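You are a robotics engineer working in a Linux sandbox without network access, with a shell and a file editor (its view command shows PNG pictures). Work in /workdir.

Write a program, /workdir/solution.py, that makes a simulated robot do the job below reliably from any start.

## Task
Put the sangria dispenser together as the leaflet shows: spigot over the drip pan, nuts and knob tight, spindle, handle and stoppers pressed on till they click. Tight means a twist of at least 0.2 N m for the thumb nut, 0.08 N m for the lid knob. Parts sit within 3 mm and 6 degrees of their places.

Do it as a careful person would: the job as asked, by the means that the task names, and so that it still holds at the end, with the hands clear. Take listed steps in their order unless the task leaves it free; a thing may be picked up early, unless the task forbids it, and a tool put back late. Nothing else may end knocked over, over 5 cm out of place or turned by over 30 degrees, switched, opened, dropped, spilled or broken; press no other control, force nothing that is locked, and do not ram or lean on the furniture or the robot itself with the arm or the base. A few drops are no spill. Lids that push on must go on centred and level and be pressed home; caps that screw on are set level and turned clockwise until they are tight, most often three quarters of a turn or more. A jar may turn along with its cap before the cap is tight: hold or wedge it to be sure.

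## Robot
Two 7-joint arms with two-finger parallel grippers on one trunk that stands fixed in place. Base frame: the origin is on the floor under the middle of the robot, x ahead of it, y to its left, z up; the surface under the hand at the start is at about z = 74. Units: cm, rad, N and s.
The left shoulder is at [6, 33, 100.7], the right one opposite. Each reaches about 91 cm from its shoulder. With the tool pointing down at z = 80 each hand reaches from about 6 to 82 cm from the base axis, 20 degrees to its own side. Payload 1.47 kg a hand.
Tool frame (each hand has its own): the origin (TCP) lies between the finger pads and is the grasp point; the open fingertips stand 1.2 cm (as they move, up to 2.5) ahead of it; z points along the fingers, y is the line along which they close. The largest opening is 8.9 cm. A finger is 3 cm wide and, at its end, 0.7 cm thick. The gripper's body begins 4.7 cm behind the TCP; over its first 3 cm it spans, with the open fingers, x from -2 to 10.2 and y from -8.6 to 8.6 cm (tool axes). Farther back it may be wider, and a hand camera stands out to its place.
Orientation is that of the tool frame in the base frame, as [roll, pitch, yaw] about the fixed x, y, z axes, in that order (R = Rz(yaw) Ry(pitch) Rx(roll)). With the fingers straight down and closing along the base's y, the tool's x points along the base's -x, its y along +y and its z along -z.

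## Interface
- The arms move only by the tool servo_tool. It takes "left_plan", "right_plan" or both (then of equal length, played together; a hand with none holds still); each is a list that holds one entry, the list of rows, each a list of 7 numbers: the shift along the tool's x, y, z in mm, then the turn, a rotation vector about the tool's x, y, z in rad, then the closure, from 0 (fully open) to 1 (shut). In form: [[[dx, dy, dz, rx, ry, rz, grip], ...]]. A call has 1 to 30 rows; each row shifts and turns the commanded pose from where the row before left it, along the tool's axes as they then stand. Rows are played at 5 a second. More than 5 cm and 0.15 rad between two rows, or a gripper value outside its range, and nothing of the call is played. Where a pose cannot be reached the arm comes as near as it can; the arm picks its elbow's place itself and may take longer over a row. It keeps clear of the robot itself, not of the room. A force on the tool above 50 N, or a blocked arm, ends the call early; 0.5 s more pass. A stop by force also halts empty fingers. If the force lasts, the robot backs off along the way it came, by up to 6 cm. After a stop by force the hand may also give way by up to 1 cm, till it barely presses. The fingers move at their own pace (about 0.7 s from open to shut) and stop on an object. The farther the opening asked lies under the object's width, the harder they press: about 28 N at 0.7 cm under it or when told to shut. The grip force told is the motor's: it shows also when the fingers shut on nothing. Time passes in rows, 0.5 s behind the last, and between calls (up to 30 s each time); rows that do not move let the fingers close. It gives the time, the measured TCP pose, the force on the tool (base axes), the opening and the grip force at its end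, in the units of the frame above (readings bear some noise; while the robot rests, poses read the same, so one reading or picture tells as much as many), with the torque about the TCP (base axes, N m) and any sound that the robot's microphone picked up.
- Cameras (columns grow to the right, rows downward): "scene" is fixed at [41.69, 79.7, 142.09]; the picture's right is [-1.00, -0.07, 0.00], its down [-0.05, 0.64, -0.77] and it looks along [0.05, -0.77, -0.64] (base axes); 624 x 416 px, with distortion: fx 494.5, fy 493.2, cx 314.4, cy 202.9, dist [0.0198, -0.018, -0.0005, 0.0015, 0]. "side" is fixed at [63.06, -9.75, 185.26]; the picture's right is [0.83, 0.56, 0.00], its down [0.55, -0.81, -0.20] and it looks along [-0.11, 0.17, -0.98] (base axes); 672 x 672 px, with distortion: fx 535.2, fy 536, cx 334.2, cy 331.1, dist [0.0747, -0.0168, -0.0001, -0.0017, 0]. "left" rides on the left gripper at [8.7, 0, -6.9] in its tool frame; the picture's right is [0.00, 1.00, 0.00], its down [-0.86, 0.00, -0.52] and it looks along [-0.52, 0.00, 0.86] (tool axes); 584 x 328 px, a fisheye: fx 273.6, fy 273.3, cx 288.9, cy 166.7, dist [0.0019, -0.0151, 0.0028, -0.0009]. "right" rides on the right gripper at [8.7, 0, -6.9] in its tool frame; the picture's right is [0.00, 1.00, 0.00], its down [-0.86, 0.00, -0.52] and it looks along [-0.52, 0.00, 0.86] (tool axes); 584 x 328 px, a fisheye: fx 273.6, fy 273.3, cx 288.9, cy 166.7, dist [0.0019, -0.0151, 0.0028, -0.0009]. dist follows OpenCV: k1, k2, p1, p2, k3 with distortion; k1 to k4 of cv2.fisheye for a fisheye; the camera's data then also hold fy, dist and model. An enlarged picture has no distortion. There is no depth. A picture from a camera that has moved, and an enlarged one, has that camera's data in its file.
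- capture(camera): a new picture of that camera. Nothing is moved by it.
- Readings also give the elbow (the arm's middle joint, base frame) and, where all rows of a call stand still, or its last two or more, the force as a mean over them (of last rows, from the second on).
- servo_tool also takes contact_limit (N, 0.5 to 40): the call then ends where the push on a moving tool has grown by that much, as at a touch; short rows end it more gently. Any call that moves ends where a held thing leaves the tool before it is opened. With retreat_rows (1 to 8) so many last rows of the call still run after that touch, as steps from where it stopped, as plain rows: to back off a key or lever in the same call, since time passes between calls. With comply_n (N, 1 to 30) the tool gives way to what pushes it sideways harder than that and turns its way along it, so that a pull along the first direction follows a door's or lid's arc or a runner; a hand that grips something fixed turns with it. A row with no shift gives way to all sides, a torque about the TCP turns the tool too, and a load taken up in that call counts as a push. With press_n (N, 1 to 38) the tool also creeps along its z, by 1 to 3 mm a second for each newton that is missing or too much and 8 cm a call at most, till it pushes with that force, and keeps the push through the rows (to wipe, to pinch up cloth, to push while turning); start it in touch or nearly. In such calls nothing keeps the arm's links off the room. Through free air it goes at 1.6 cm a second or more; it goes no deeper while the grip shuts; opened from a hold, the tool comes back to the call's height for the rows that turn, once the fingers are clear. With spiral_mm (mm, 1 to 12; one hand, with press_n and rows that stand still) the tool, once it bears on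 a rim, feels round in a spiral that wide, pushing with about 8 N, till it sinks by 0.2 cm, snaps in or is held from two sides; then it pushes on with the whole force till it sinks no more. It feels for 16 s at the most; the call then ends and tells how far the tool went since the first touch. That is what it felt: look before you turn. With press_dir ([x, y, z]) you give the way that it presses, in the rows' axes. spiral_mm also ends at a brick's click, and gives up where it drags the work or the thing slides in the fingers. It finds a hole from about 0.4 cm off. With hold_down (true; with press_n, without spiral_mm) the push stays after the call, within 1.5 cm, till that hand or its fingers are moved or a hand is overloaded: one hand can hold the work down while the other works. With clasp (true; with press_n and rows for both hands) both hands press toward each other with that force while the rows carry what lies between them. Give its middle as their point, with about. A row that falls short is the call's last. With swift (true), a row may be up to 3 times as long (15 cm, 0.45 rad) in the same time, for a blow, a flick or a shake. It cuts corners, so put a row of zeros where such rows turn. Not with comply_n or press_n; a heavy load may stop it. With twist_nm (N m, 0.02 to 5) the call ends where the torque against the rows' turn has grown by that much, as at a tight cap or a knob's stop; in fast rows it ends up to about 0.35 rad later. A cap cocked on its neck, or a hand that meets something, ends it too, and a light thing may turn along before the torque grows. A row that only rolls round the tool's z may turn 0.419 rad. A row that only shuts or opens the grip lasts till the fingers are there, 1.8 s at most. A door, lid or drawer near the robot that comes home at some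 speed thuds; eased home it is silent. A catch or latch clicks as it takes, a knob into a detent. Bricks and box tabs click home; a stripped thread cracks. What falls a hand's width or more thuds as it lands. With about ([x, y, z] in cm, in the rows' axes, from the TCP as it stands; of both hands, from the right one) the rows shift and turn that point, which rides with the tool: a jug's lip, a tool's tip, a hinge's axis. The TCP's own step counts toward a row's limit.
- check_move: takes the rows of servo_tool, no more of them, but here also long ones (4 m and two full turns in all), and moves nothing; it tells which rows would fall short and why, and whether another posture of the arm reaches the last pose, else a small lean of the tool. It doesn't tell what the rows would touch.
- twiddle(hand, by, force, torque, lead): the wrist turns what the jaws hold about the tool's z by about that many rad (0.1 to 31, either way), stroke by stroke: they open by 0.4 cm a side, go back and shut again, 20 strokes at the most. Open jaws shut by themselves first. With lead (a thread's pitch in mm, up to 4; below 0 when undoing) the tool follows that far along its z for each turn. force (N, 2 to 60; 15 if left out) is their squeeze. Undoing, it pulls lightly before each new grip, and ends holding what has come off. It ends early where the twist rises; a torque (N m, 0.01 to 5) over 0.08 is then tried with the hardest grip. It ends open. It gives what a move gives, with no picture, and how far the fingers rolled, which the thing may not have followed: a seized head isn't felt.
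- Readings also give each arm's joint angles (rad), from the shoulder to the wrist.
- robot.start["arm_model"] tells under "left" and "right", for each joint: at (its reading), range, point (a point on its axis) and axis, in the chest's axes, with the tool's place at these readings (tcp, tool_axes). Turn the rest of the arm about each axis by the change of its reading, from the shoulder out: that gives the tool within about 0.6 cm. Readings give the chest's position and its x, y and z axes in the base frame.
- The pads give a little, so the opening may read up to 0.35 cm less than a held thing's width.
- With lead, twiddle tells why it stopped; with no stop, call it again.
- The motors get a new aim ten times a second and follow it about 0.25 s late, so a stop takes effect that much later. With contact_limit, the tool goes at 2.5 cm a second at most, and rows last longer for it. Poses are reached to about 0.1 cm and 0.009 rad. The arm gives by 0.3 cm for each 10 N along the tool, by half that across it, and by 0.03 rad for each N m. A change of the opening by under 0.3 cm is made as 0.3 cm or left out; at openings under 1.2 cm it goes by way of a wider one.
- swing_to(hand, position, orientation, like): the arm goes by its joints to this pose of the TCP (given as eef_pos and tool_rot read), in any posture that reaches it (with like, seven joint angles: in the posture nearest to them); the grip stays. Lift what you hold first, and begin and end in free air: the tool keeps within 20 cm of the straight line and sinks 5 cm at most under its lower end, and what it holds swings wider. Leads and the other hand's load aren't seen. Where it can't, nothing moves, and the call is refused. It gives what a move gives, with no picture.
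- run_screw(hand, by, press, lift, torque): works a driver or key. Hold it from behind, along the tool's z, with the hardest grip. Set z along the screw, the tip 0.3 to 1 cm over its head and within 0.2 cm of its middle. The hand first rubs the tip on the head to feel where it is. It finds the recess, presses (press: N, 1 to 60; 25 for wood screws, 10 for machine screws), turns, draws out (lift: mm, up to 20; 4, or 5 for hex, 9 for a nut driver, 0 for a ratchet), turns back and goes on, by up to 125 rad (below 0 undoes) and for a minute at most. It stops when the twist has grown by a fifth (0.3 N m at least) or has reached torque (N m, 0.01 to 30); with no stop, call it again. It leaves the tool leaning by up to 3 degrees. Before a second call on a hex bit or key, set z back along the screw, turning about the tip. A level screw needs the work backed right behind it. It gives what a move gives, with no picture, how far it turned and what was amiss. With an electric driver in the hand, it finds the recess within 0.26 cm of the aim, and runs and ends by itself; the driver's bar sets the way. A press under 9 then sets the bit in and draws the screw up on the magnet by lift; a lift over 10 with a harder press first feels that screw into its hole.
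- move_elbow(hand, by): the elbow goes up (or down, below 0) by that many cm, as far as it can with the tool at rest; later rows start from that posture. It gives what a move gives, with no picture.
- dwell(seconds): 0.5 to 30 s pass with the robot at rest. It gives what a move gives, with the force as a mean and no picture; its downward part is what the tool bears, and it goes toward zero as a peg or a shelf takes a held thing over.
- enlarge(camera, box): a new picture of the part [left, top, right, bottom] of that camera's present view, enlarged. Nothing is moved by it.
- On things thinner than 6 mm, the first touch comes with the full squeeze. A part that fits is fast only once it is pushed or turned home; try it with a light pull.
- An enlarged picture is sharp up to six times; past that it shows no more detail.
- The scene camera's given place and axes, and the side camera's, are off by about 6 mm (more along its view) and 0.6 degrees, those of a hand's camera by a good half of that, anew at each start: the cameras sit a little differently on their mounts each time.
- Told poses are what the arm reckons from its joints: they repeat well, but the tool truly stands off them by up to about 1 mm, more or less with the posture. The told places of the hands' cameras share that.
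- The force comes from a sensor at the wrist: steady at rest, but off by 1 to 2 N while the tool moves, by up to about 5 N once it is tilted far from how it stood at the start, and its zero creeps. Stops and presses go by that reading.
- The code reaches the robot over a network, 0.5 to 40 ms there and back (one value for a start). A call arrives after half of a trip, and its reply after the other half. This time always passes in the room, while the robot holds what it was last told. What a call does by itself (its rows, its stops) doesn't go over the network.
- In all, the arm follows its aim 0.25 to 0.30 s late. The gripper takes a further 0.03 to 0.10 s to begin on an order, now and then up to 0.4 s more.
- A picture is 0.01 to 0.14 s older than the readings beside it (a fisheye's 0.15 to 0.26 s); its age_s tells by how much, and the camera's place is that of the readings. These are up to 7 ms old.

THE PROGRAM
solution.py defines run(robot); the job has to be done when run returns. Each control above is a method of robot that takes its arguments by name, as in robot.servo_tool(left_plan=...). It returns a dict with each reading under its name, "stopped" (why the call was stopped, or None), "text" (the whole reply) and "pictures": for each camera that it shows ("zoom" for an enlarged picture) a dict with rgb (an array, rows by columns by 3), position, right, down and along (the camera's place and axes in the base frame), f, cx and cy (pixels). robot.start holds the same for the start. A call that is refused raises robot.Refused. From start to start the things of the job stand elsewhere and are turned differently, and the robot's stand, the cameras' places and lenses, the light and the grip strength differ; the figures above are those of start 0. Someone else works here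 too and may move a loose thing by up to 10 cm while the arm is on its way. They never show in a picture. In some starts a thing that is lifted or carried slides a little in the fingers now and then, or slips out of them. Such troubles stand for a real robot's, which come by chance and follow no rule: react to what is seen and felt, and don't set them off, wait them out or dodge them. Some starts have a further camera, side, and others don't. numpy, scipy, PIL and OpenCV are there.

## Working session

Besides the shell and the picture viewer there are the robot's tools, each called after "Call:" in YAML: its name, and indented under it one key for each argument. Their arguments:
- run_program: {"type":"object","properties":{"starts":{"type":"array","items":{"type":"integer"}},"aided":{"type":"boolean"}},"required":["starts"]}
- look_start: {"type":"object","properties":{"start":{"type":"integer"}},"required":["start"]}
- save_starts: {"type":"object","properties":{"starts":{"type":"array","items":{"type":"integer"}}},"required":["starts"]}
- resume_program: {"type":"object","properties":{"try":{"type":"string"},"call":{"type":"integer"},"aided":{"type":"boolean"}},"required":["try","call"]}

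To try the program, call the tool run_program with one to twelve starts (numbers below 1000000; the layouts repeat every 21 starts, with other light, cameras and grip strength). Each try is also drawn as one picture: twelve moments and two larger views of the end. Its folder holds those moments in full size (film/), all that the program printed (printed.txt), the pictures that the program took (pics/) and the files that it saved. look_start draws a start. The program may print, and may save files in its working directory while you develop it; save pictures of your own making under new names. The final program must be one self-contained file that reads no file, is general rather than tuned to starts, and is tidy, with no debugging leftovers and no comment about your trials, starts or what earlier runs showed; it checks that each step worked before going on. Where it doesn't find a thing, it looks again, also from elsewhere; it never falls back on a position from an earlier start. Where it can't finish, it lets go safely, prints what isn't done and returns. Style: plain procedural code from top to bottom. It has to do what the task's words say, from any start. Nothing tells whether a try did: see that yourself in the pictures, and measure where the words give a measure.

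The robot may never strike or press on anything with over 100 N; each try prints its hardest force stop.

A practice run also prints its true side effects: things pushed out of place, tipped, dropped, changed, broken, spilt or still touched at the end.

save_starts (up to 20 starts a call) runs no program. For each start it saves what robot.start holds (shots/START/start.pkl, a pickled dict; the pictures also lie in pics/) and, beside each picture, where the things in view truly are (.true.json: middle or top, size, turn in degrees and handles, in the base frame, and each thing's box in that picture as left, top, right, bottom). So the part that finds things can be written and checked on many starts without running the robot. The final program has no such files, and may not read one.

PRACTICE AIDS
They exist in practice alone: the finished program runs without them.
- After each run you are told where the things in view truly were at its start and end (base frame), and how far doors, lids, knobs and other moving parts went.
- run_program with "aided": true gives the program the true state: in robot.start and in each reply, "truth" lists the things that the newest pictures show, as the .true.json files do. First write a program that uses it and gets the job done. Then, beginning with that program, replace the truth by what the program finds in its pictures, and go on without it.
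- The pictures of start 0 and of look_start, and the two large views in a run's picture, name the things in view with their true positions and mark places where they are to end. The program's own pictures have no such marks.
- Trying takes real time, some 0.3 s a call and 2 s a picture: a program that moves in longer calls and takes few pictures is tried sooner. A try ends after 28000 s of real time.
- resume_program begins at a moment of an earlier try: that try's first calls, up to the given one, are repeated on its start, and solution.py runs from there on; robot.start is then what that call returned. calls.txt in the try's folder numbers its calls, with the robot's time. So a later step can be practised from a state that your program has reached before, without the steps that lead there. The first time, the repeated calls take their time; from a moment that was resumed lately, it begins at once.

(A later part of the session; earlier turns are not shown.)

```bash
cd /workdir && ls && wc -l src/*.py dev/*.py && cat src/a_head.py src/b_kin.py
```

```text
dev
lay.py
mont.py
pics
rect.py
runs
shots
solution.py
src
start0
tmp
   72 src/a_head.py
   70 src/b_kin.py
  133 src/c_parts.py
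  290 src/d_vision.py
   18 src/e_hand.py
   31 dev/c1.py
    9 dev/c2.py
   43 dev/e1.py
   34 dev/e2.py
   28 dev/g1.py
   13 dev/leaf.py
   52 dev/lib0.py
  123 dev/lib1.py
   26 dev/m1.py
   27 dev/m2.py
    8 dev/m3.py
   15 dev/o1.py
   33 dev/off.py
   14 dev/v1.py
  108 dev/vis0.py
 1147 total
"""Assembles the sangria dispenser in the order of its leaflet.

Lengths are in cm and poses are 4 x 4 matrices in the base frame. The parts are found by fitting
their edges to the hand cameras' pictures, and every move is planned against a model of the table.
"""
import cv2
import numpy as np
from scipy import ndimage
from scipy.spatial.transform import Rotation

HANDS = ("left", "right")
TABLE = 74.0
UP = np.array([0.0, 0.0, 1.0])
OPEN = 8.87
STRETCHED = 0.5  # the elbow joint, where the arm is all but straight

state = {}


# ---------------------------------------------------------------- poses

def unit(v):
    return v / np.maximum(np.linalg.norm(v, axis=-1, keepdims=True), 1e-9)


def frame(position=(0, 0, 0), turn=(0, 0, 0)):
    """The pose at a position, turned by a rotation vector."""
    pose = np.eye(4)
    pose[:3, :3] = cv2.Rodrigues(np.array(turn, float))[0]
    pose[:3, 3] = position
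    return pose


def spin(angle):
    return frame(turn=(0, 0, angle))


def shifted(pose, by):
    pose = np.array(pose)
    pose[..., :3, 3] += by
    return pose


def inverse(pose):
    return np.linalg.inv(pose)


def apply(pose, points):
    return np.asarray(points, float) @ np.swapaxes(pose[..., :3, :3], -1, -2) + (
        pose[..., None, :3, 3] if np.ndim(points) > 1 else pose[..., :3, 3])


def rotvec(pose):
    return Rotation.from_matrix(pose[..., :3, :3]).as_rotvec()


def wrap(angle):
    return (angle + np.pi) % (2 * np.pi) - np.pi


def yaw_of(pose):
    return np.arctan2(pose[1, 0] - pose[0, 1], pose[0, 0] + pose[1, 1])


def level(pose):
    """The same pose, set exactly upright."""
    return shifted(spin(yaw_of(pose)), pose[:3, 3])


def pointing(heading, lean):
    """A tool that points down, its camera toward the heading, the fingers leaning that way."""
    return spin(heading) @ frame(turn=(0, -lean, 0)) @ np.diag([1.0, -1.0, -1.0, 1.0])


# ---------------------------------------------------------------- the arms

def read_arms(start):
    """Keeps each arm's joints as twists in the base frame."""
    chest = frame(start["chest position"])
    chest[:3, :3] = np.array(start["chest axes"]).T
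    for hand in HANDS:
        model = start["arm_model"][hand]
        axes = unit(np.array(model["axis"]) @ chest[:3, :3].T)
        points = apply(chest, model["point"])
        twists = np.zeros((7, 4, 4))
        twists[:, :3, :3] = np.cross(np.eye(3), axes[:, None])
        twists[:, :3, 3] = np.cross(points, axes)
        tool = frame(model["tcp"])
        tool[:3, :3] = Rotation.from_matrix(np.array(model["tool_axes"]).T).as_matrix()
        state[hand] = dict(at=np.array(model["at"]), range=np.array(model["range"]), axes=axes, points=points,
                           twists=twists, tool=chest @ tool, grip=0.0, held=None, mount=np.zeros(6))


def links(hand, joints):
    """How each link has moved from the model's posture, and the tool's pose."""
    arm = state[hand]
    turn = (np.asarray(joints) - arm["at"])[..., None, None]
    moved = np.eye(4) + np.sin(turn) * arm["twists"] + (1 - np.cos(turn)) * (arm["twists"] @ arm["twists"])
    for i in range(1, 7):
        moved[..., i, :, :] = moved[..., i - 1, :, :] @ moved[..., i, :, :]
    return moved, moved[..., 6, :, :] @ arm["tool"]


def solve(hand, poses, seed=None):
    """Elbow-up joint angles for many tool poses, and each posture's room to its limits (rad)."""
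    arm = state[hand]
    poses = np.reshape(poses, (-1, 4, 4))
    joints = np.tile([0.0, 0.2, 0.0, 1.7, 0.0, 1.2, 0.0] if seed is None else np.zeros(7), (len(poses), 1))
    if seed is None:
        aim = poses[:, :3, 3] - 20 * poses[:, :3, 2] - arm["points"][0]
        joints[:, 0] = np.arctan2(aim[:, 1], aim[:, 0]) * np.sign(arm["axes"][0, 2])
        moved, tool = links(hand, joints)
        roll = np.swapaxes(tool[:, :3, :3], 1, 2) @ poses[:, :3, :3]
        joints[:, 6] = np.arctan2(roll[:, 1, 0] - roll[:, 0, 1], roll[:, 0, 0] + roll[:, 1, 1]) * roll_sign(hand)
    else:
        joints += seed
    free = np.array([1, 1, 0, 1, 1, 1, 1])
    busy = np.arange(len(poses))
    for _ in range(25):
        moved, tool = links(hand, joints[busy])
        miss = np.hstack([(poses[busy, :3, 3] - tool[:, :3, 3]) / 30,
                          rotvec(poses[busy] @ np.swapaxes(tool * [1, 1, 1, 0], 1, 2))])
        off = np.abs(miss).max(1) > 1e-3
        busy, moved, tool, miss = busy[off], moved[off], tool[off], miss[off]
        if not len(busy):
            break
        axes = np.einsum("njab,jb->nja", moved[..., :3, :3], arm["axes"])
        points = np.einsum("njab,jb->nja", moved[..., :3, :3], arm["points"]) + moved[..., :3, 3]
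        slope = np.concatenate([np.cross(axes, tool[:, None, :3, 3] - points) / 30, axes], 2) * free[:, None]
        step = (slope @ np.linalg.solve(np.swapaxes(slope, 1, 2) @ slope + 1e-3 * np.eye(6), miss[..., None]))[..., 0]
        joints[busy] += step / np.maximum(1, np.abs(step).max(1, keepdims=True) / 0.5)
        joints[:, 3] = np.maximum(joints[:, 3], STRETCHED)
    if seed is None:
        joints[:, 6] = wrap(joints[:, 6])
    room = np.minimum(joints - arm["range"][:, 0], arm["range"][:, 1] - joints).min(1)
    room = np.minimum(room, np.minimum(joints[:, 3] - STRETCHED, joints[:, 5]))
    room[busy] = -1
    return joints, room


def roll_sign(hand):
    return np.sign(state[hand]["axes"][6] @ state[hand]["tool"][:3, 2])
```

```bash
cd /workdir && cat src/c_parts.py src/e_hand.py
```

```text
# ---------------------------------------------------------------- the parts' shapes

def disc(low, high, radius, hole=0.0, x=0.0, y=0.0, flare=0.0):
    """An upright cylinder, with a hole along its axis or widening upward by flare."""
    return [x, y, low, high, radius, radius, radius, hole, flare]


def slab(low, high, half_x, half_y, corner=0.0, hole=0.0, x=0.0, y=0.0):
    return [x, y, low, high, half_x, half_y, corner, hole, 0.0]


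def lying(height, slope=0.0):
    """The rest of a part on its side: its origin at a height, its axis rising by slope."""
    return frame((0, 0, height), (0, np.pi / 2 - slope, 0))


def inverted(height):
    return frame((0, 0, height), (0, np.pi, 0))


STANDING = np.eye(4)
CORNERS = [(6.6, 6.6), (6.6, -6.6), (-6.6, 6.6), (-6.6, -6.6)]
STAND_X = -3.75
SPIGOT_X = 10.5

# Each kind has its origin at the middle of its underside. solids are opaque and show their edges,
# marks only show their top edges, and bulk is only kept clear of. fold is its symmetry about z
# (0: round), and rests are the ways it may lie on the table, the usual one first.
KINDS = {
    "table": dict(solids=[], marks=[slab(0, 0, 32.3, 41.4)], colour=None, fold=2, sway=0.15),
    "leaflet": dict(solids=[slab(-0.3, 0, 14.85, 21, x=14.85)], bulk=[slab(-12, 0, 15.5, 21.3, x=14.3)],
                    marks=[slab(0, 0, 4.3, 4, x=x, y=y) for x in (4.9, 13.5, 22.1) for y in (-16, -8, 0, 8, 16)],
                    colour=None, fold=1, sway=0.04, rests=[frame((0, 0, 0.75), (0, -1.178, 0))]),
    "base": dict(solids=[slab(0, 1.8, 12.25, 8.5)] + [disc(1.8, 14.2, 0.4, x=STAND_X + x, y=y) for x, y in CORNERS],
                 marks=[slab(0, 1.8, 2.9, 5.12, x=8.05)], colour="grey", fold=1),
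    "shelf": dict(solids=[slab(0, 1.4, 8.5, 8.5, hole=5.6)],
                  marks=[disc(0, 1.4, 0.47, x=x, y=y) for x, y in CORNERS], colour="wood", fold=4),
    "lid": dict(solids=[disc(0, 0.8, 5.5), disc(0.8, 1.8, 6.4), disc(1.8, 2.95, 0.4)], colour="wood", fold=0),
    "basket": dict(solids=[disc(0, 12.2, 2.2, 1.9)], colour="red", fold=0, rests=[STANDING, lying(2.2)]),
    "leg": dict(solids=[disc(0, 9.5, 1.3, 0.52)], colour="wood", fold=0, rests=[STANDING, lying(1.3)]),
    "blue stopper": dict(solids=[disc(0, 0.8, 1.85), disc(0.8, 2.0, 2.2)], colour="blue", fold=0,
                         rests=[STANDING, inverted(2.0), lying(1.8, 0.3)]),
    "red stopper": dict(solids=[disc(0, 0.8, 1.85), disc(0.8, 2.0, 2.2)], colour="red", fold=0,
                        rests=[STANDING, inverted(2.0), lying(1.8, 0.3)]),
    "ice tube": dict(solids=[disc(0, 12.2, 2.2, 1.9)], colour="steel", fold=0, rests=[STANDING, lying(2.2)]),
    "pan": dict(solids=[slab(0, 1.6, 2.8, 5.0, 0.6)], marks=[slab(0, 1.6, 2.55, 4.75, 0.35)], colour="black", fold=2),
    "nut": dict(solids=[disc(0, 1.4, 1.38, 0.46)], colour="brass", fold=0, rests=[STANDING, lying(1.38)]),
    "knob": dict(solids=[disc(0, 1.2, 1.0), disc(1.2, 2.7, 1.58)], colour="black", fold=0,
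                 rests=[STANDING, inverted(2.7), lying(0.9, 0.45)]),
    "grate": dict(solids=[slab(0, 1.6, 2.4, 4.6)],
                  marks=[slab(0, 1.6, 2.2, 0.46, y=1.125 * (i - 3.5)) for i in range(8)], colour="steel", fold=2),
    "handle": dict(solids=[disc(0, 1.0, 0.9), disc(1.0, 3.6, 0.9, flare=0.15)], colour="black", fold=0,
                   rests=[lying(0.88, 0.05), STANDING]),
    "jar": dict(solids=[disc(2.4, 4.4, 1.4, 0.92, x=SPIGOT_X)],
                marks=[disc(0, 16, 6.2), disc(0, 16, 5.7), disc(0, 0.8, 6.2), slab(0, 3.4, 1.2, 0.8, x=8.0)]
                + [disc(0, 2.05, r, y=y) for r in (2.3, 2.55) for y in (-2.75, 2.75)],
                bulk=[disc(0.8, 16, 6.2, 5.7), disc(0, 2.05, 5.5), slab(2.2, 4.6, 1.5, 1.0, x=7.6),
                      disc(0.8, 2.4, 0.7, x=SPIGOT_X)], colour=None, fold=1),
    "spindle": dict(solids=[disc(0, 1.8, 0.8), disc(1.8, 2.6, 1.2), disc(2.6, 3.65, 0.27)], colour="steel", fold=0,
                    rests=[lying(0.74, 0.24), STANDING]),
}


def outline(shape, radius=None):
    """The corners of a shape's section, counterclockwise; with radius, those of its hole."""
    x, y, _, _, half_x, half_y, corner = shape[:7]
    if radius:
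        half_x = half_y = corner = radius
    angle = (np.linspace(0, 1, 13) + np.arange(4)[:, None]) * np.pi / 2
    middles = np.array([[1, 1], [-1, 1], [-1, -1], [1, -1]]) * [half_x - corner, half_y - corner] + [x, y]
    return (middles[:, None] + corner * np.stack([np.cos(angle), np.sin(angle)], -1)).reshape(-1, 2)


def at_height(points, z):
    return np.column_stack([points, np.full(len(points), z)])


def along(corners, spacing):
    """Evenly spaced points on a line through corners, and its direction at each."""
    steps = np.diff(corners, axis=0)
    run = np.r_[0, np.cumsum(np.linalg.norm(steps, axis=1))]
    count = max(2, int(run[-1] / spacing))
    marks = (np.arange(count) + 0.5) / count * run[-1]
    index = np.searchsorted(run, marks) - 1
    return corners[index] + unit(steps[index]) * (marks - run[index])[:, None], unit(steps[index])


def rims(shape):
    """The lower and the upper outline of a solid."""
    return at_height(outline(shape), shape[2]), at_height(outline(shape, shape[8] and shape[4] + shape[8]), shape[3])


def edges(kind, eye, spacing):
    """Points on the edges that a part may show to an eye, and their directions, in its own frame."""
    loops = [rims(shape)[1] for shape in KINDS[kind].get("marks", [])]
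    lines = []
    for shape in KINDS[kind]["solids"]:
        low, high = rims(shape)
        loops += [low, high] + ([at_height(outline(shape, shape[7]), shape[3])] if shape[7] else [])
        bearing = np.angle((low[:, :2] - eye[:2]) @ [1, 1j] / ((shape[:2] - eye[:2]) @ [1, 1j] + 1e-9))
        if np.ptp(bearing) < 2.5:
            lines += [np.array([low[i], high[i]]) for i in (bearing.argmin(), bearing.argmax())]
    pieces = [along(line, spacing) for line in lines + [np.vstack([loop, loop[:1]]) for loop in loops]]
    return np.vstack([p[0] for p in pieces]), np.vstack([p[1] for p in pieces])


def new_part(kind, pose):
    return dict(kind=kind, pose=pose, on=None, done=False)


def solids_of(parts, keys=("solids", "bulk")):
    """The shapes of some parts, each with the pose that it stands in."""
    return [(part["pose"], shape) for part in parts for key in keys for shape in KINDS[part["kind"]].get(key, [])]


def distance(points, solids, within=5.0):
    """How far each point is from the nearest solid (below 0: inside it), up to within."""
    flat = np.reshape(points, (-1, 3))
    nearest = np.full(len(flat), within)
    for pose, (x, y, low, high, half_x, half_y, corner, hole, flare) in solids:
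        local = np.abs((flat - pose[:3, 3]) @ pose[:3, :3] - [x, y, (low + high) / 2])
        local[:, 2] -= (high - low) / 2
        near = np.flatnonzero((local[:, 0] < half_x + within) & (local[:, 1] < half_y + within) & (local[:, 2] < within))
        u, v, w = local[near].T
        a, b = u - half_x + corner, v - half_y + corner
        side = np.hypot(np.maximum(a, 0), np.maximum(b, 0)) + np.minimum(np.maximum(a, b), 0) - corner - flare / 2
        if hole:
            side = np.maximum(side, hole - np.hypot(u, v))
        gap = np.hypot(np.maximum(side, 0), np.maximum(w, 0)) + np.minimum(np.maximum(side, w), 0)
        nearest[near] = np.minimum(nearest[near], gap)
    return nearest.reshape(np.shape(points)[:-1])


# ---------------------------------------------------------------- the gripper's shape

CAMERA = frame((8.72, 0, -6.91), (0, -0.543, 0)) @ spin(np.pi / 2)


def tip(width):
    """How far the fingertips stand ahead of the TCP at an opening."""
    return np.sqrt(5.5 ** 2 - (width / 2 - 0.9) ** 2) - 3.0


def finger_solids(tool, width):
    end = tip(width)
    return [(tool, shape) for side in (-1, 1) for shape in (
        slab(end - 3.9, end + 0.05, 1.6, 0.4, y=side * (width / 2 + 0.42)),
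        slab(end - 7, end - 0.8, 1.1, 0.8, y=side * (width / 2 + 0.85)),
        slab(end - 9, end - 3.8, 1.2, 2.0, y=side * (width / 2 + 2.2)))]
```

```bash
cd /workdir && cat src/d_vision.py
```

```text
# ---------------------------------------------------------------- fitting parts to pictures

def make_view(hand, picture):
    axes = Rotation.from_matrix(np.array([picture[k] for k in ("right", "down", "along")]).T).as_matrix()
    told = frame(picture["position"])
    told[:3, :3] = axes
    rgb = cv2.GaussianBlur(np.asarray(picture["rgb"], np.float32), (0, 0), 0.8)
    return dict(hand=hand, told=told, rgb=rgb, log=np.log(rgb + 25), f=picture["f"],
                centre=np.array([picture["cx"], picture["cy"]]), blinds=[])


def camera(view):
    mount = state[view["hand"]]["mount"]
    return view["told"] @ frame(mount[:3], mount[3:])


def project(view, points):
    local = apply(inverse(camera(view)), points)
    return local[..., :2] / np.maximum(local[..., 2:], 1e-3) * view["f"] + view["centre"]


def sample(image, pixels):
    pixels = np.asarray(pixels, np.float32)
    return cv2.remap(image, pixels[..., 0], pixels[..., 1], cv2.INTER_LINEAR, borderMode=cv2.BORDER_REPLICATE)


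def in_picture(view, pixels, border=4):
    return ((pixels > border) & (pixels < np.array(view["rgb"].shape[1::-1]) - 1 - border)).all(-1)


def in_sight(points, eye, solids):
    """Which points no solid hides from the eye."""
    far = np.linalg.norm(eye - points, axis=1)[:, None]
    steps = np.clip(np.hstack([0 * far + np.linspace(0.35, 5, 32) ** 2, far - np.arange(8, 15, 0.6)]), 0.12, far - 1)
    rays = points[:, None] + unit(eye - points)[:, None] * steps[..., None]
    return distance(rays, solids, 0.1).min(1) > -0.015


def shown_edges(part, view, others):
    """The edge points of a part that a view can show, with their directions, in the part's frame."""
    eye = camera(view)[:3, 3]
    spacing = 5 * np.linalg.norm(eye - part["pose"][:3, 3]) / view["f"]
    points, ways = edges(part["kind"], apply(inverse(part["pose"]), eye), spacing)
    placed = apply(part["pose"], points)
    seen = in_picture(view, project(view, placed))
    solids = solids_of([part] + others, ["solids"]) + view["blinds"]
    seen[seen] = in_sight(placed[seen], eye, solids)
    return points[seen], ways[seen]


def edge_normals(view, points, ways):
    """Where edge points lie in a view, and the directions across their edges."""
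    pixels = project(view, points)
    return pixels, unit(project(view, points + 0.01 * ways) - pixels)[:, ::-1] * [-1, 1]


def edge_profiles(view, pixels, normals, reach):
    """Searches across each edge point: the strength of the edges met, by half pixels, and their exact places."""
    steps = np.arange(-2 * reach - 3, 2 * reach + 4) / 2
    line = pixels[:, None] + steps[:, None] * normals[:, None]
    shade = sum(sample(view["log"], line + k * normals[:, None, ::-1] * [-1, 1]) for k in (-2, 0, 2)) / 3
    slope = np.linalg.norm(shade[:, 4:] - shade[:, :-4], axis=2) / 2
    before, here, after = slope[:, :-2], slope[:, 1:-1], slope[:, 2:]
    strength = ((here >= before) & (here > after)) * here ** 2 / (here ** 2 + 0.02 ** 2)
    place = steps[3:-3] + 0.25 * np.clip((before - after) / np.minimum(before - 2 * here + after, -1e-6), -1, 1)
    return strength * in_picture(view, line[:, 3:-3], 2), place


def edge_slopes(view, points, normals, pivot):
    """How many pixels edge points move across their edges with a shift and a turn in the pivot's axes."""
    eye = camera(view)
    local = apply(inverse(eye), points)
    pull = np.column_stack([normals, -(normals * local[:, :2]).sum(1) / local[:, 2]]) * view["f"] / local[:, 2:]
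    pull = pull @ eye[:3, :3].T @ pivot[:3, :3]
    return np.hstack([pull, np.cross(apply(inverse(pivot), points), pull)])


def fit(part, views, others, spread, pivot=None):
    """The pose in which a part's edges meet those in the views, and the share of them that do.

    spread tells how far the part may be off, as a shift and a turn in the pivot's axes.
    """
    part = dict(part)
    pivot = frame(part["pose"][:3, 3]) if pivot is None else pivot
    spread = np.asarray(spread) + 1e-6
    total = np.zeros(6)
    random = np.random.default_rng(0)
    for number, scatter in enumerate((1.5, 0.7, 0.3, 0.1, 0, 0, 0)):
        if number % 2 == 0:
            shown = [(view, *shown_edges(part, view, others)) for view in views]
            shown = [entry for entry in shown if len(entry[1])]
            if sum(len(entry[1]) for entry in shown) < 15:
                return part["pose"], 0.0
        placed = [(view, apply(part["pose"], points), ways @ part["pose"][:3, :3].T) for view, points, ways in shown]
        placed = [(view, points, *edge_normals(view, points, ways)) for view, points, ways in placed]
        slopes = np.vstack([edge_slopes(view, points, normals, pivot) for view, points, _, normals in placed])
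        trials = random.uniform(-scatter, scatter, (1200 if scatter else 1, 6)) * spread
        trials[0] = 0
        moves = trials @ slopes.T
        reach = int(np.clip(np.percentile(np.abs(moves[:50]), 99), 3, 70))
        profiles = [edge_profiles(view, pixels, normals, reach) for view, _, pixels, normals in placed]
        strength, place = (np.vstack([profile[i] for profile in profiles]) for i in (0, 1))
        rows = np.arange(len(strength))
        if scatter:
            blur = max(2.0, reach / 5)
            merit = ndimage.gaussian_filter1d(ndimage.maximum_filter1d(strength, int(blur) * 2 + 1), blur / 2)
            merit = merit[rows, np.clip(np.rint(2 * (moves + reach)).astype(int), 0, 4 * reach)].mean(1)
            step = trials[np.argmax(merit - 0.005 * (((total + trials) / spread) ** 2).sum(1))]
        else:
            best = np.argmax(strength * np.exp(-0.5 * (place / 2.5) ** 2), axis=1)
            weight, miss, step = strength[rows, best], place[rows, best], np.zeros(6)
            for _ in range(6):
                trust = weight / (1 + ((miss - slopes @ step) / 1.5) ** 2) ** 2
                step = np.linalg.solve(slopes.T @ (slopes * trust[:, None]) + np.diag(4 / spread ** 2),
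                                       slopes.T @ (trust * miss) - 4 * total / spread ** 2)
        total += step
        part["pose"] = pivot @ frame(step[:3], step[3:]) @ inverse(pivot) @ part["pose"]
        pivot = pivot @ frame(step[:3])
    return part["pose"], float(np.mean(weight * np.exp(-0.5 * ((miss - slopes @ step) / 1.2) ** 2)))


def calibrate(hand, base, views):
    """Fits the mount of a hand's camera so that its views of the base agree. Gives how far each is off."""
    prior = np.diag(np.array([1, 1, 0.1, 0.001, 0.001, 1, 0.4, 0.4, 0.5, 0.007, 0.007, 0.007]) ** -2.0)
    for spread in ([0.5, 0.5, 0.5, 0.004, 0.004, 0.015], [0.2, 0.2, 0.2, 0.005, 0.005, 0.008]):
        pivot, blocks = frame(base["pose"][:3, 3]), []
        for view in views:
            pose, quality = fit(base, [view], [], spread)
            points, ways = shown_edges(base, view, [])
            if quality > 0.45 and len(points) > 150:
                placed = apply(base["pose"], points)
                pixels, normals = edge_normals(view, placed, ways @ base["pose"][:3, :3].T)
                block = np.column_stack([edge_slopes(view, placed, normals, pivot),
                                         -edge_slopes(view, placed, normals, camera(view)),
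                                         ((project(view, apply(pose, points)) - pixels) * normals).sum(1)])
                blocks.append(block * np.linalg.norm((view["told"] - pivot)[:3, 3]) / view["f"] / len(points) ** 0.5)
        if len(blocks) < 2:
            return np.ones(1)
        total = np.r_[0, 0, base["pose"][2, 3] - TABLE, rotvec(base["pose"] @ inverse(level(base["pose"]))), state[hand]["mount"]]
        misses = np.zeros(len(blocks))
        for _ in range(4):
            rows = np.vstack([block / np.hypot(0.02, miss / 3) for block, miss in zip(blocks, misses)])
            step = np.linalg.solve(rows[:, :12].T @ rows[:, :12] + prior, rows[:, :12].T @ rows[:, 12] - prior @ total)
            misses = np.array([np.linalg.norm(block @ np.r_[step, -1]) for block in blocks])
        base["pose"] = pivot @ frame(step[:3], step[3:6]) @ inverse(pivot) @ base["pose"]
        state[hand]["mount"] = (total + step)[6:]
    return misses


# ---------------------------------------------------------------- finding parts on the table

def silhouette(view, solids):
    """Which pixels of a view some solids cover."""
    mask = np.zeros(view["rgb"].shape[:2], np.uint8)
    for pose, shape in solids:
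        points = apply(pose, np.vstack(rims(shape)))
        points = points[apply(inverse(camera(view)), points)[:, 2] > 2]
        if len(points) > 2:
            corners = np.clip(project(view, points), -5000, 5000).astype(np.int32)
            cv2.fillConvexPoly(mask, cv2.convexHull(corners), 1)
    return mask


def ramp(value, low, high):
    return np.clip((value - low) / (high - low), 0, 1)


def colour_map(view, colour):
    """How well each pixel has a colour, judged against the table's own in that view."""
    if "white" not in view:
        top = silhouette(view, solids_of(state["table"], ["marks"])) > silhouette(view, view["blinds"])
        pixels = view["rgb"][top] if top.sum() > 1000 else view["rgb"].reshape(-1, 3)
        view["white"] = np.median(pixels[pixels.sum(1) >= np.median(pixels.sum(1))], axis=0)
    red, green, blue = np.moveaxis(np.log((view["rgb"] + 6) / (view["white"] + 6)), -1, 0)
    warm, yellow, light = red - green, green - blue, (red + green + blue) / 3
    plain = ramp(np.hypot(warm, yellow), 0.4, 0.2)
    return np.float32({
        "wood": lambda: ramp(warm, 0.2, 0.35) * ramp(yellow - 0.3 * warm, -0.05, 0.1) * ramp(yellow - warm, 0.5, 0.25),
        "brass": lambda: np.maximum(ramp(yellow - np.maximum(warm, 0), 0.1, 0.35), 0.8 * ramp(light, 0.1, 0.3)),
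        "red": lambda: ramp(warm, 0.3, 0.5) * ramp(yellow - 0.3 * warm, 0.05, -0.1),
        "blue": lambda: ramp(blue - red, 0.4, 0.7),
        "black": lambda: plain * ramp(light, -0.55, -0.9),
        "grey": lambda: plain * ramp(light, -0.25, -0.45),
        "steel": lambda: plain,
    }[colour]())


def plan_view(views, height, grid, colour):
    """The views' mean edge directions and colour on a level plane, where no known part hides it."""
    coarse = grid.shape[1::-1]
    if grid[1, 0, 0] - grid[0, 0, 0] > 0.2:
        grid = cv2.resize(grid, None, fx=2, fy=2)
    total = np.zeros((*grid.shape[:2], 3), np.float32)
    count = np.zeros(grid.shape[:2], np.float32)
    for view in views:
        pixels = project(view, np.dstack([grid, np.full(grid.shape[:2], TABLE + height)]))
        free = in_picture(view, pixels) * (1 - sample(view["known"], pixels))
        shade = sample(view["log"], pixels)
        dx, dy = cv2.Sobel(shade, -1, 0, 1) / 8, cv2.Sobel(shade, -1, 1, 0) / 8
        xx, yy, xy = (cv2.transform(product, np.ones((1, 3))) for product in (dx * dx, dy * dy, dx * dy))
        energy = xx + yy + 0.03 ** 2
        tint = sample(view["tint"], pixels) if colour else 0 * xx
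        total += np.dstack([(xx - yy) / energy, 2 * xy / energy, tint]) * free[..., None]
        count += free
    return cv2.resize(total / (count[..., None] + 0.2), coarse, interpolation=cv2.INTER_AREA)


def candidates(kind, rest, views, area, count):
    """The likeliest places of a part that rests in a given way, best first, within an area (x0, x1, y0, y1)."""
    shape = KINDS[kind]
    points, ways = edges(kind, apply(inverse(rest), [0, 0.01, 1000]), 0.1)
    points, ways = apply(rest, points), ways @ rest[:3, :3].T
    solids = solids_of([new_part(kind, rest)], ["solids"])
    keep = in_sight(points, np.array([0, 0, 1000]), solids) & (np.abs(ways[:, 2]) < 0.95)
    keep &= (points[:, 2] > 0.5) | (points[:, 2].max() < 0.5)
    points, ways = points[keep], ways[keep]
    size = np.hypot(points[:, 0], points[:, 1]).max()
    pitch = 0.15 if size < 8 else 0.3 if size < 40 else 0.6
    half = int(size / pitch) + 6
    grid = np.dstack(np.meshgrid(np.arange(area[0] - size, area[1] + size, pitch),
                                 np.arange(area[2] - size, area[3] + size, pitch), indexing="ij"))
    for view in views:
        view["tint"] = shape["colour"] and colour_map(view, shape["colour"])
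    layer = np.rint(points[:, 2] / 1.5)
    layers = [k for k in np.unique(layer) if np.mean(layer == k) > 0.025]
    maps = {k: plan_view(views, np.median(points[layer == k, 2]), grid, shape["colour"]) for k in layers}
    main = max(layers, key=lambda k: np.sum(layer == k))
    cells = np.dstack(np.meshgrid(*[np.arange(-half, half + 1) * pitch] * 2, indexing="ij"))
    cells = np.dstack([cells, np.full(cells.shape[:2], np.median(points[layer == main, 2]) - 0.15)])
    inside = np.float32(distance(cells, solids) < 0)
    span = 2 * np.pi / (shape["fold"] or 1) if shape["fold"] or abs(rest[2, 2]) < 0.9 else 1e-3
    yaws = np.arange(-span / 2, span / 2, min(0.2, 3.5 * pitch / size))
    yaws = yaws[np.abs(yaws) < shape.get("sway", 4)]
    best, best_yaw = np.full(grid.shape[:2], -9.0), np.zeros(grid.shape[:2])
    for yaw in yaws:
        cell = np.rint(apply(spin(yaw), points)[:, :2] / pitch).astype(int) + half
        twice = 2 * (np.arctan2(ways[:, 1], ways[:, 0]) + yaw)
        score = 0
        for k in layers:
            for channel, value in enumerate((-np.cos(twice), -np.sin(twice))):
                kernel = np.zeros_like(inside)
                np.add.at(kernel, tuple(cell[layer == k].T), value[layer == k] / len(points))
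                score = score + cv2.filter2D(maps[k][..., channel], -1, kernel, borderType=cv2.BORDER_CONSTANT)
        if shape["colour"]:
            kernel = cv2.warpAffine(inside, cv2.getRotationMatrix2D((half, half), np.degrees(yaw), 1), inside.shape)
            score = score * cv2.filter2D(maps[main][..., 2], -1, kernel / kernel.sum(), borderType=cv2.BORDER_CONSTANT)
        best_yaw[score > best], best = yaw, np.maximum(best, score)
    best *= ((grid >= area[0::2]) & (grid <= area[1::2])).all(2)
    peaks = np.argwhere((best == ndimage.maximum_filter(best, int(1.5 / pitch))) & (best > 0.05))
    peaks = sorted(map(tuple, peaks), key=lambda cell: -best[cell])[:count]
    return [(best[cell], frame((*grid[cell], TABLE), (0, 0, best_yaw[cell])) @ rest) for cell in peaks]


def paint_known(views, parts):
    """Marks in each view what the fingers and the known parts cover."""
    solids = solids_of(parts, ["solids"])
    solids += [(part["pose"], disc(0, 2, 5.5)) for part in parts if part["kind"] == "jar"]
    for view in views:
        view["known"] = np.float32(cv2.dilate(silhouette(view, solids + view["blinds"]), np.ones((5, 5), np.uint8)))


def overlaps(part, others):
    """Whether a part would stand inside another one."""
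    points = np.vstack([apply(pose, (np.vstack(rims(shape))[::4] + [shape[0], shape[1], (shape[2] + shape[3]) / 2]) / 2)
                        for pose, shape in solids_of([part])])
    filled = [(pose, [*shape[:7], 0, 0]) for pose, shape in solids_of(others)]
    return distance(points, filled).min() < 0


def loose_spread(kind, pose, reach):
    """How a part that lies on the table may be off: in x and y, and in its yaw unless it is round."""
    turn = 0 if KINDS[kind]["fold"] == 0 and abs(pose[2, 2]) > 0.9 else reach / np.ptp(
        edges(kind, np.array([0, 99.0, 0]), 1)[0], axis=0).max()
    return np.array([reach, reach, 0, 0, 0, turn])


def search(kind, views, others, area, rests=None):
    """The best matches of a kind of part in some views: a list of (merit, pose), best first."""
    paint_known(views, others)
    found = []
    for rest in rests or KINDS[kind].get("rests", [STANDING])[:1]:
        for score, pose in candidates(kind, rest, views, area, 6):
            if found and score < 0.5 * max(f[2] for f in found):
                break
            pose, quality = fit(new_part(kind, pose), views, others, loose_spread(kind, pose, 0.4))
            if kind == "table" or not overlaps(new_part(kind, pose), others):
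                found.append((np.sqrt(score * quality), pose, score, quality))
    return sorted(found, key=lambda f: -f[0])
```

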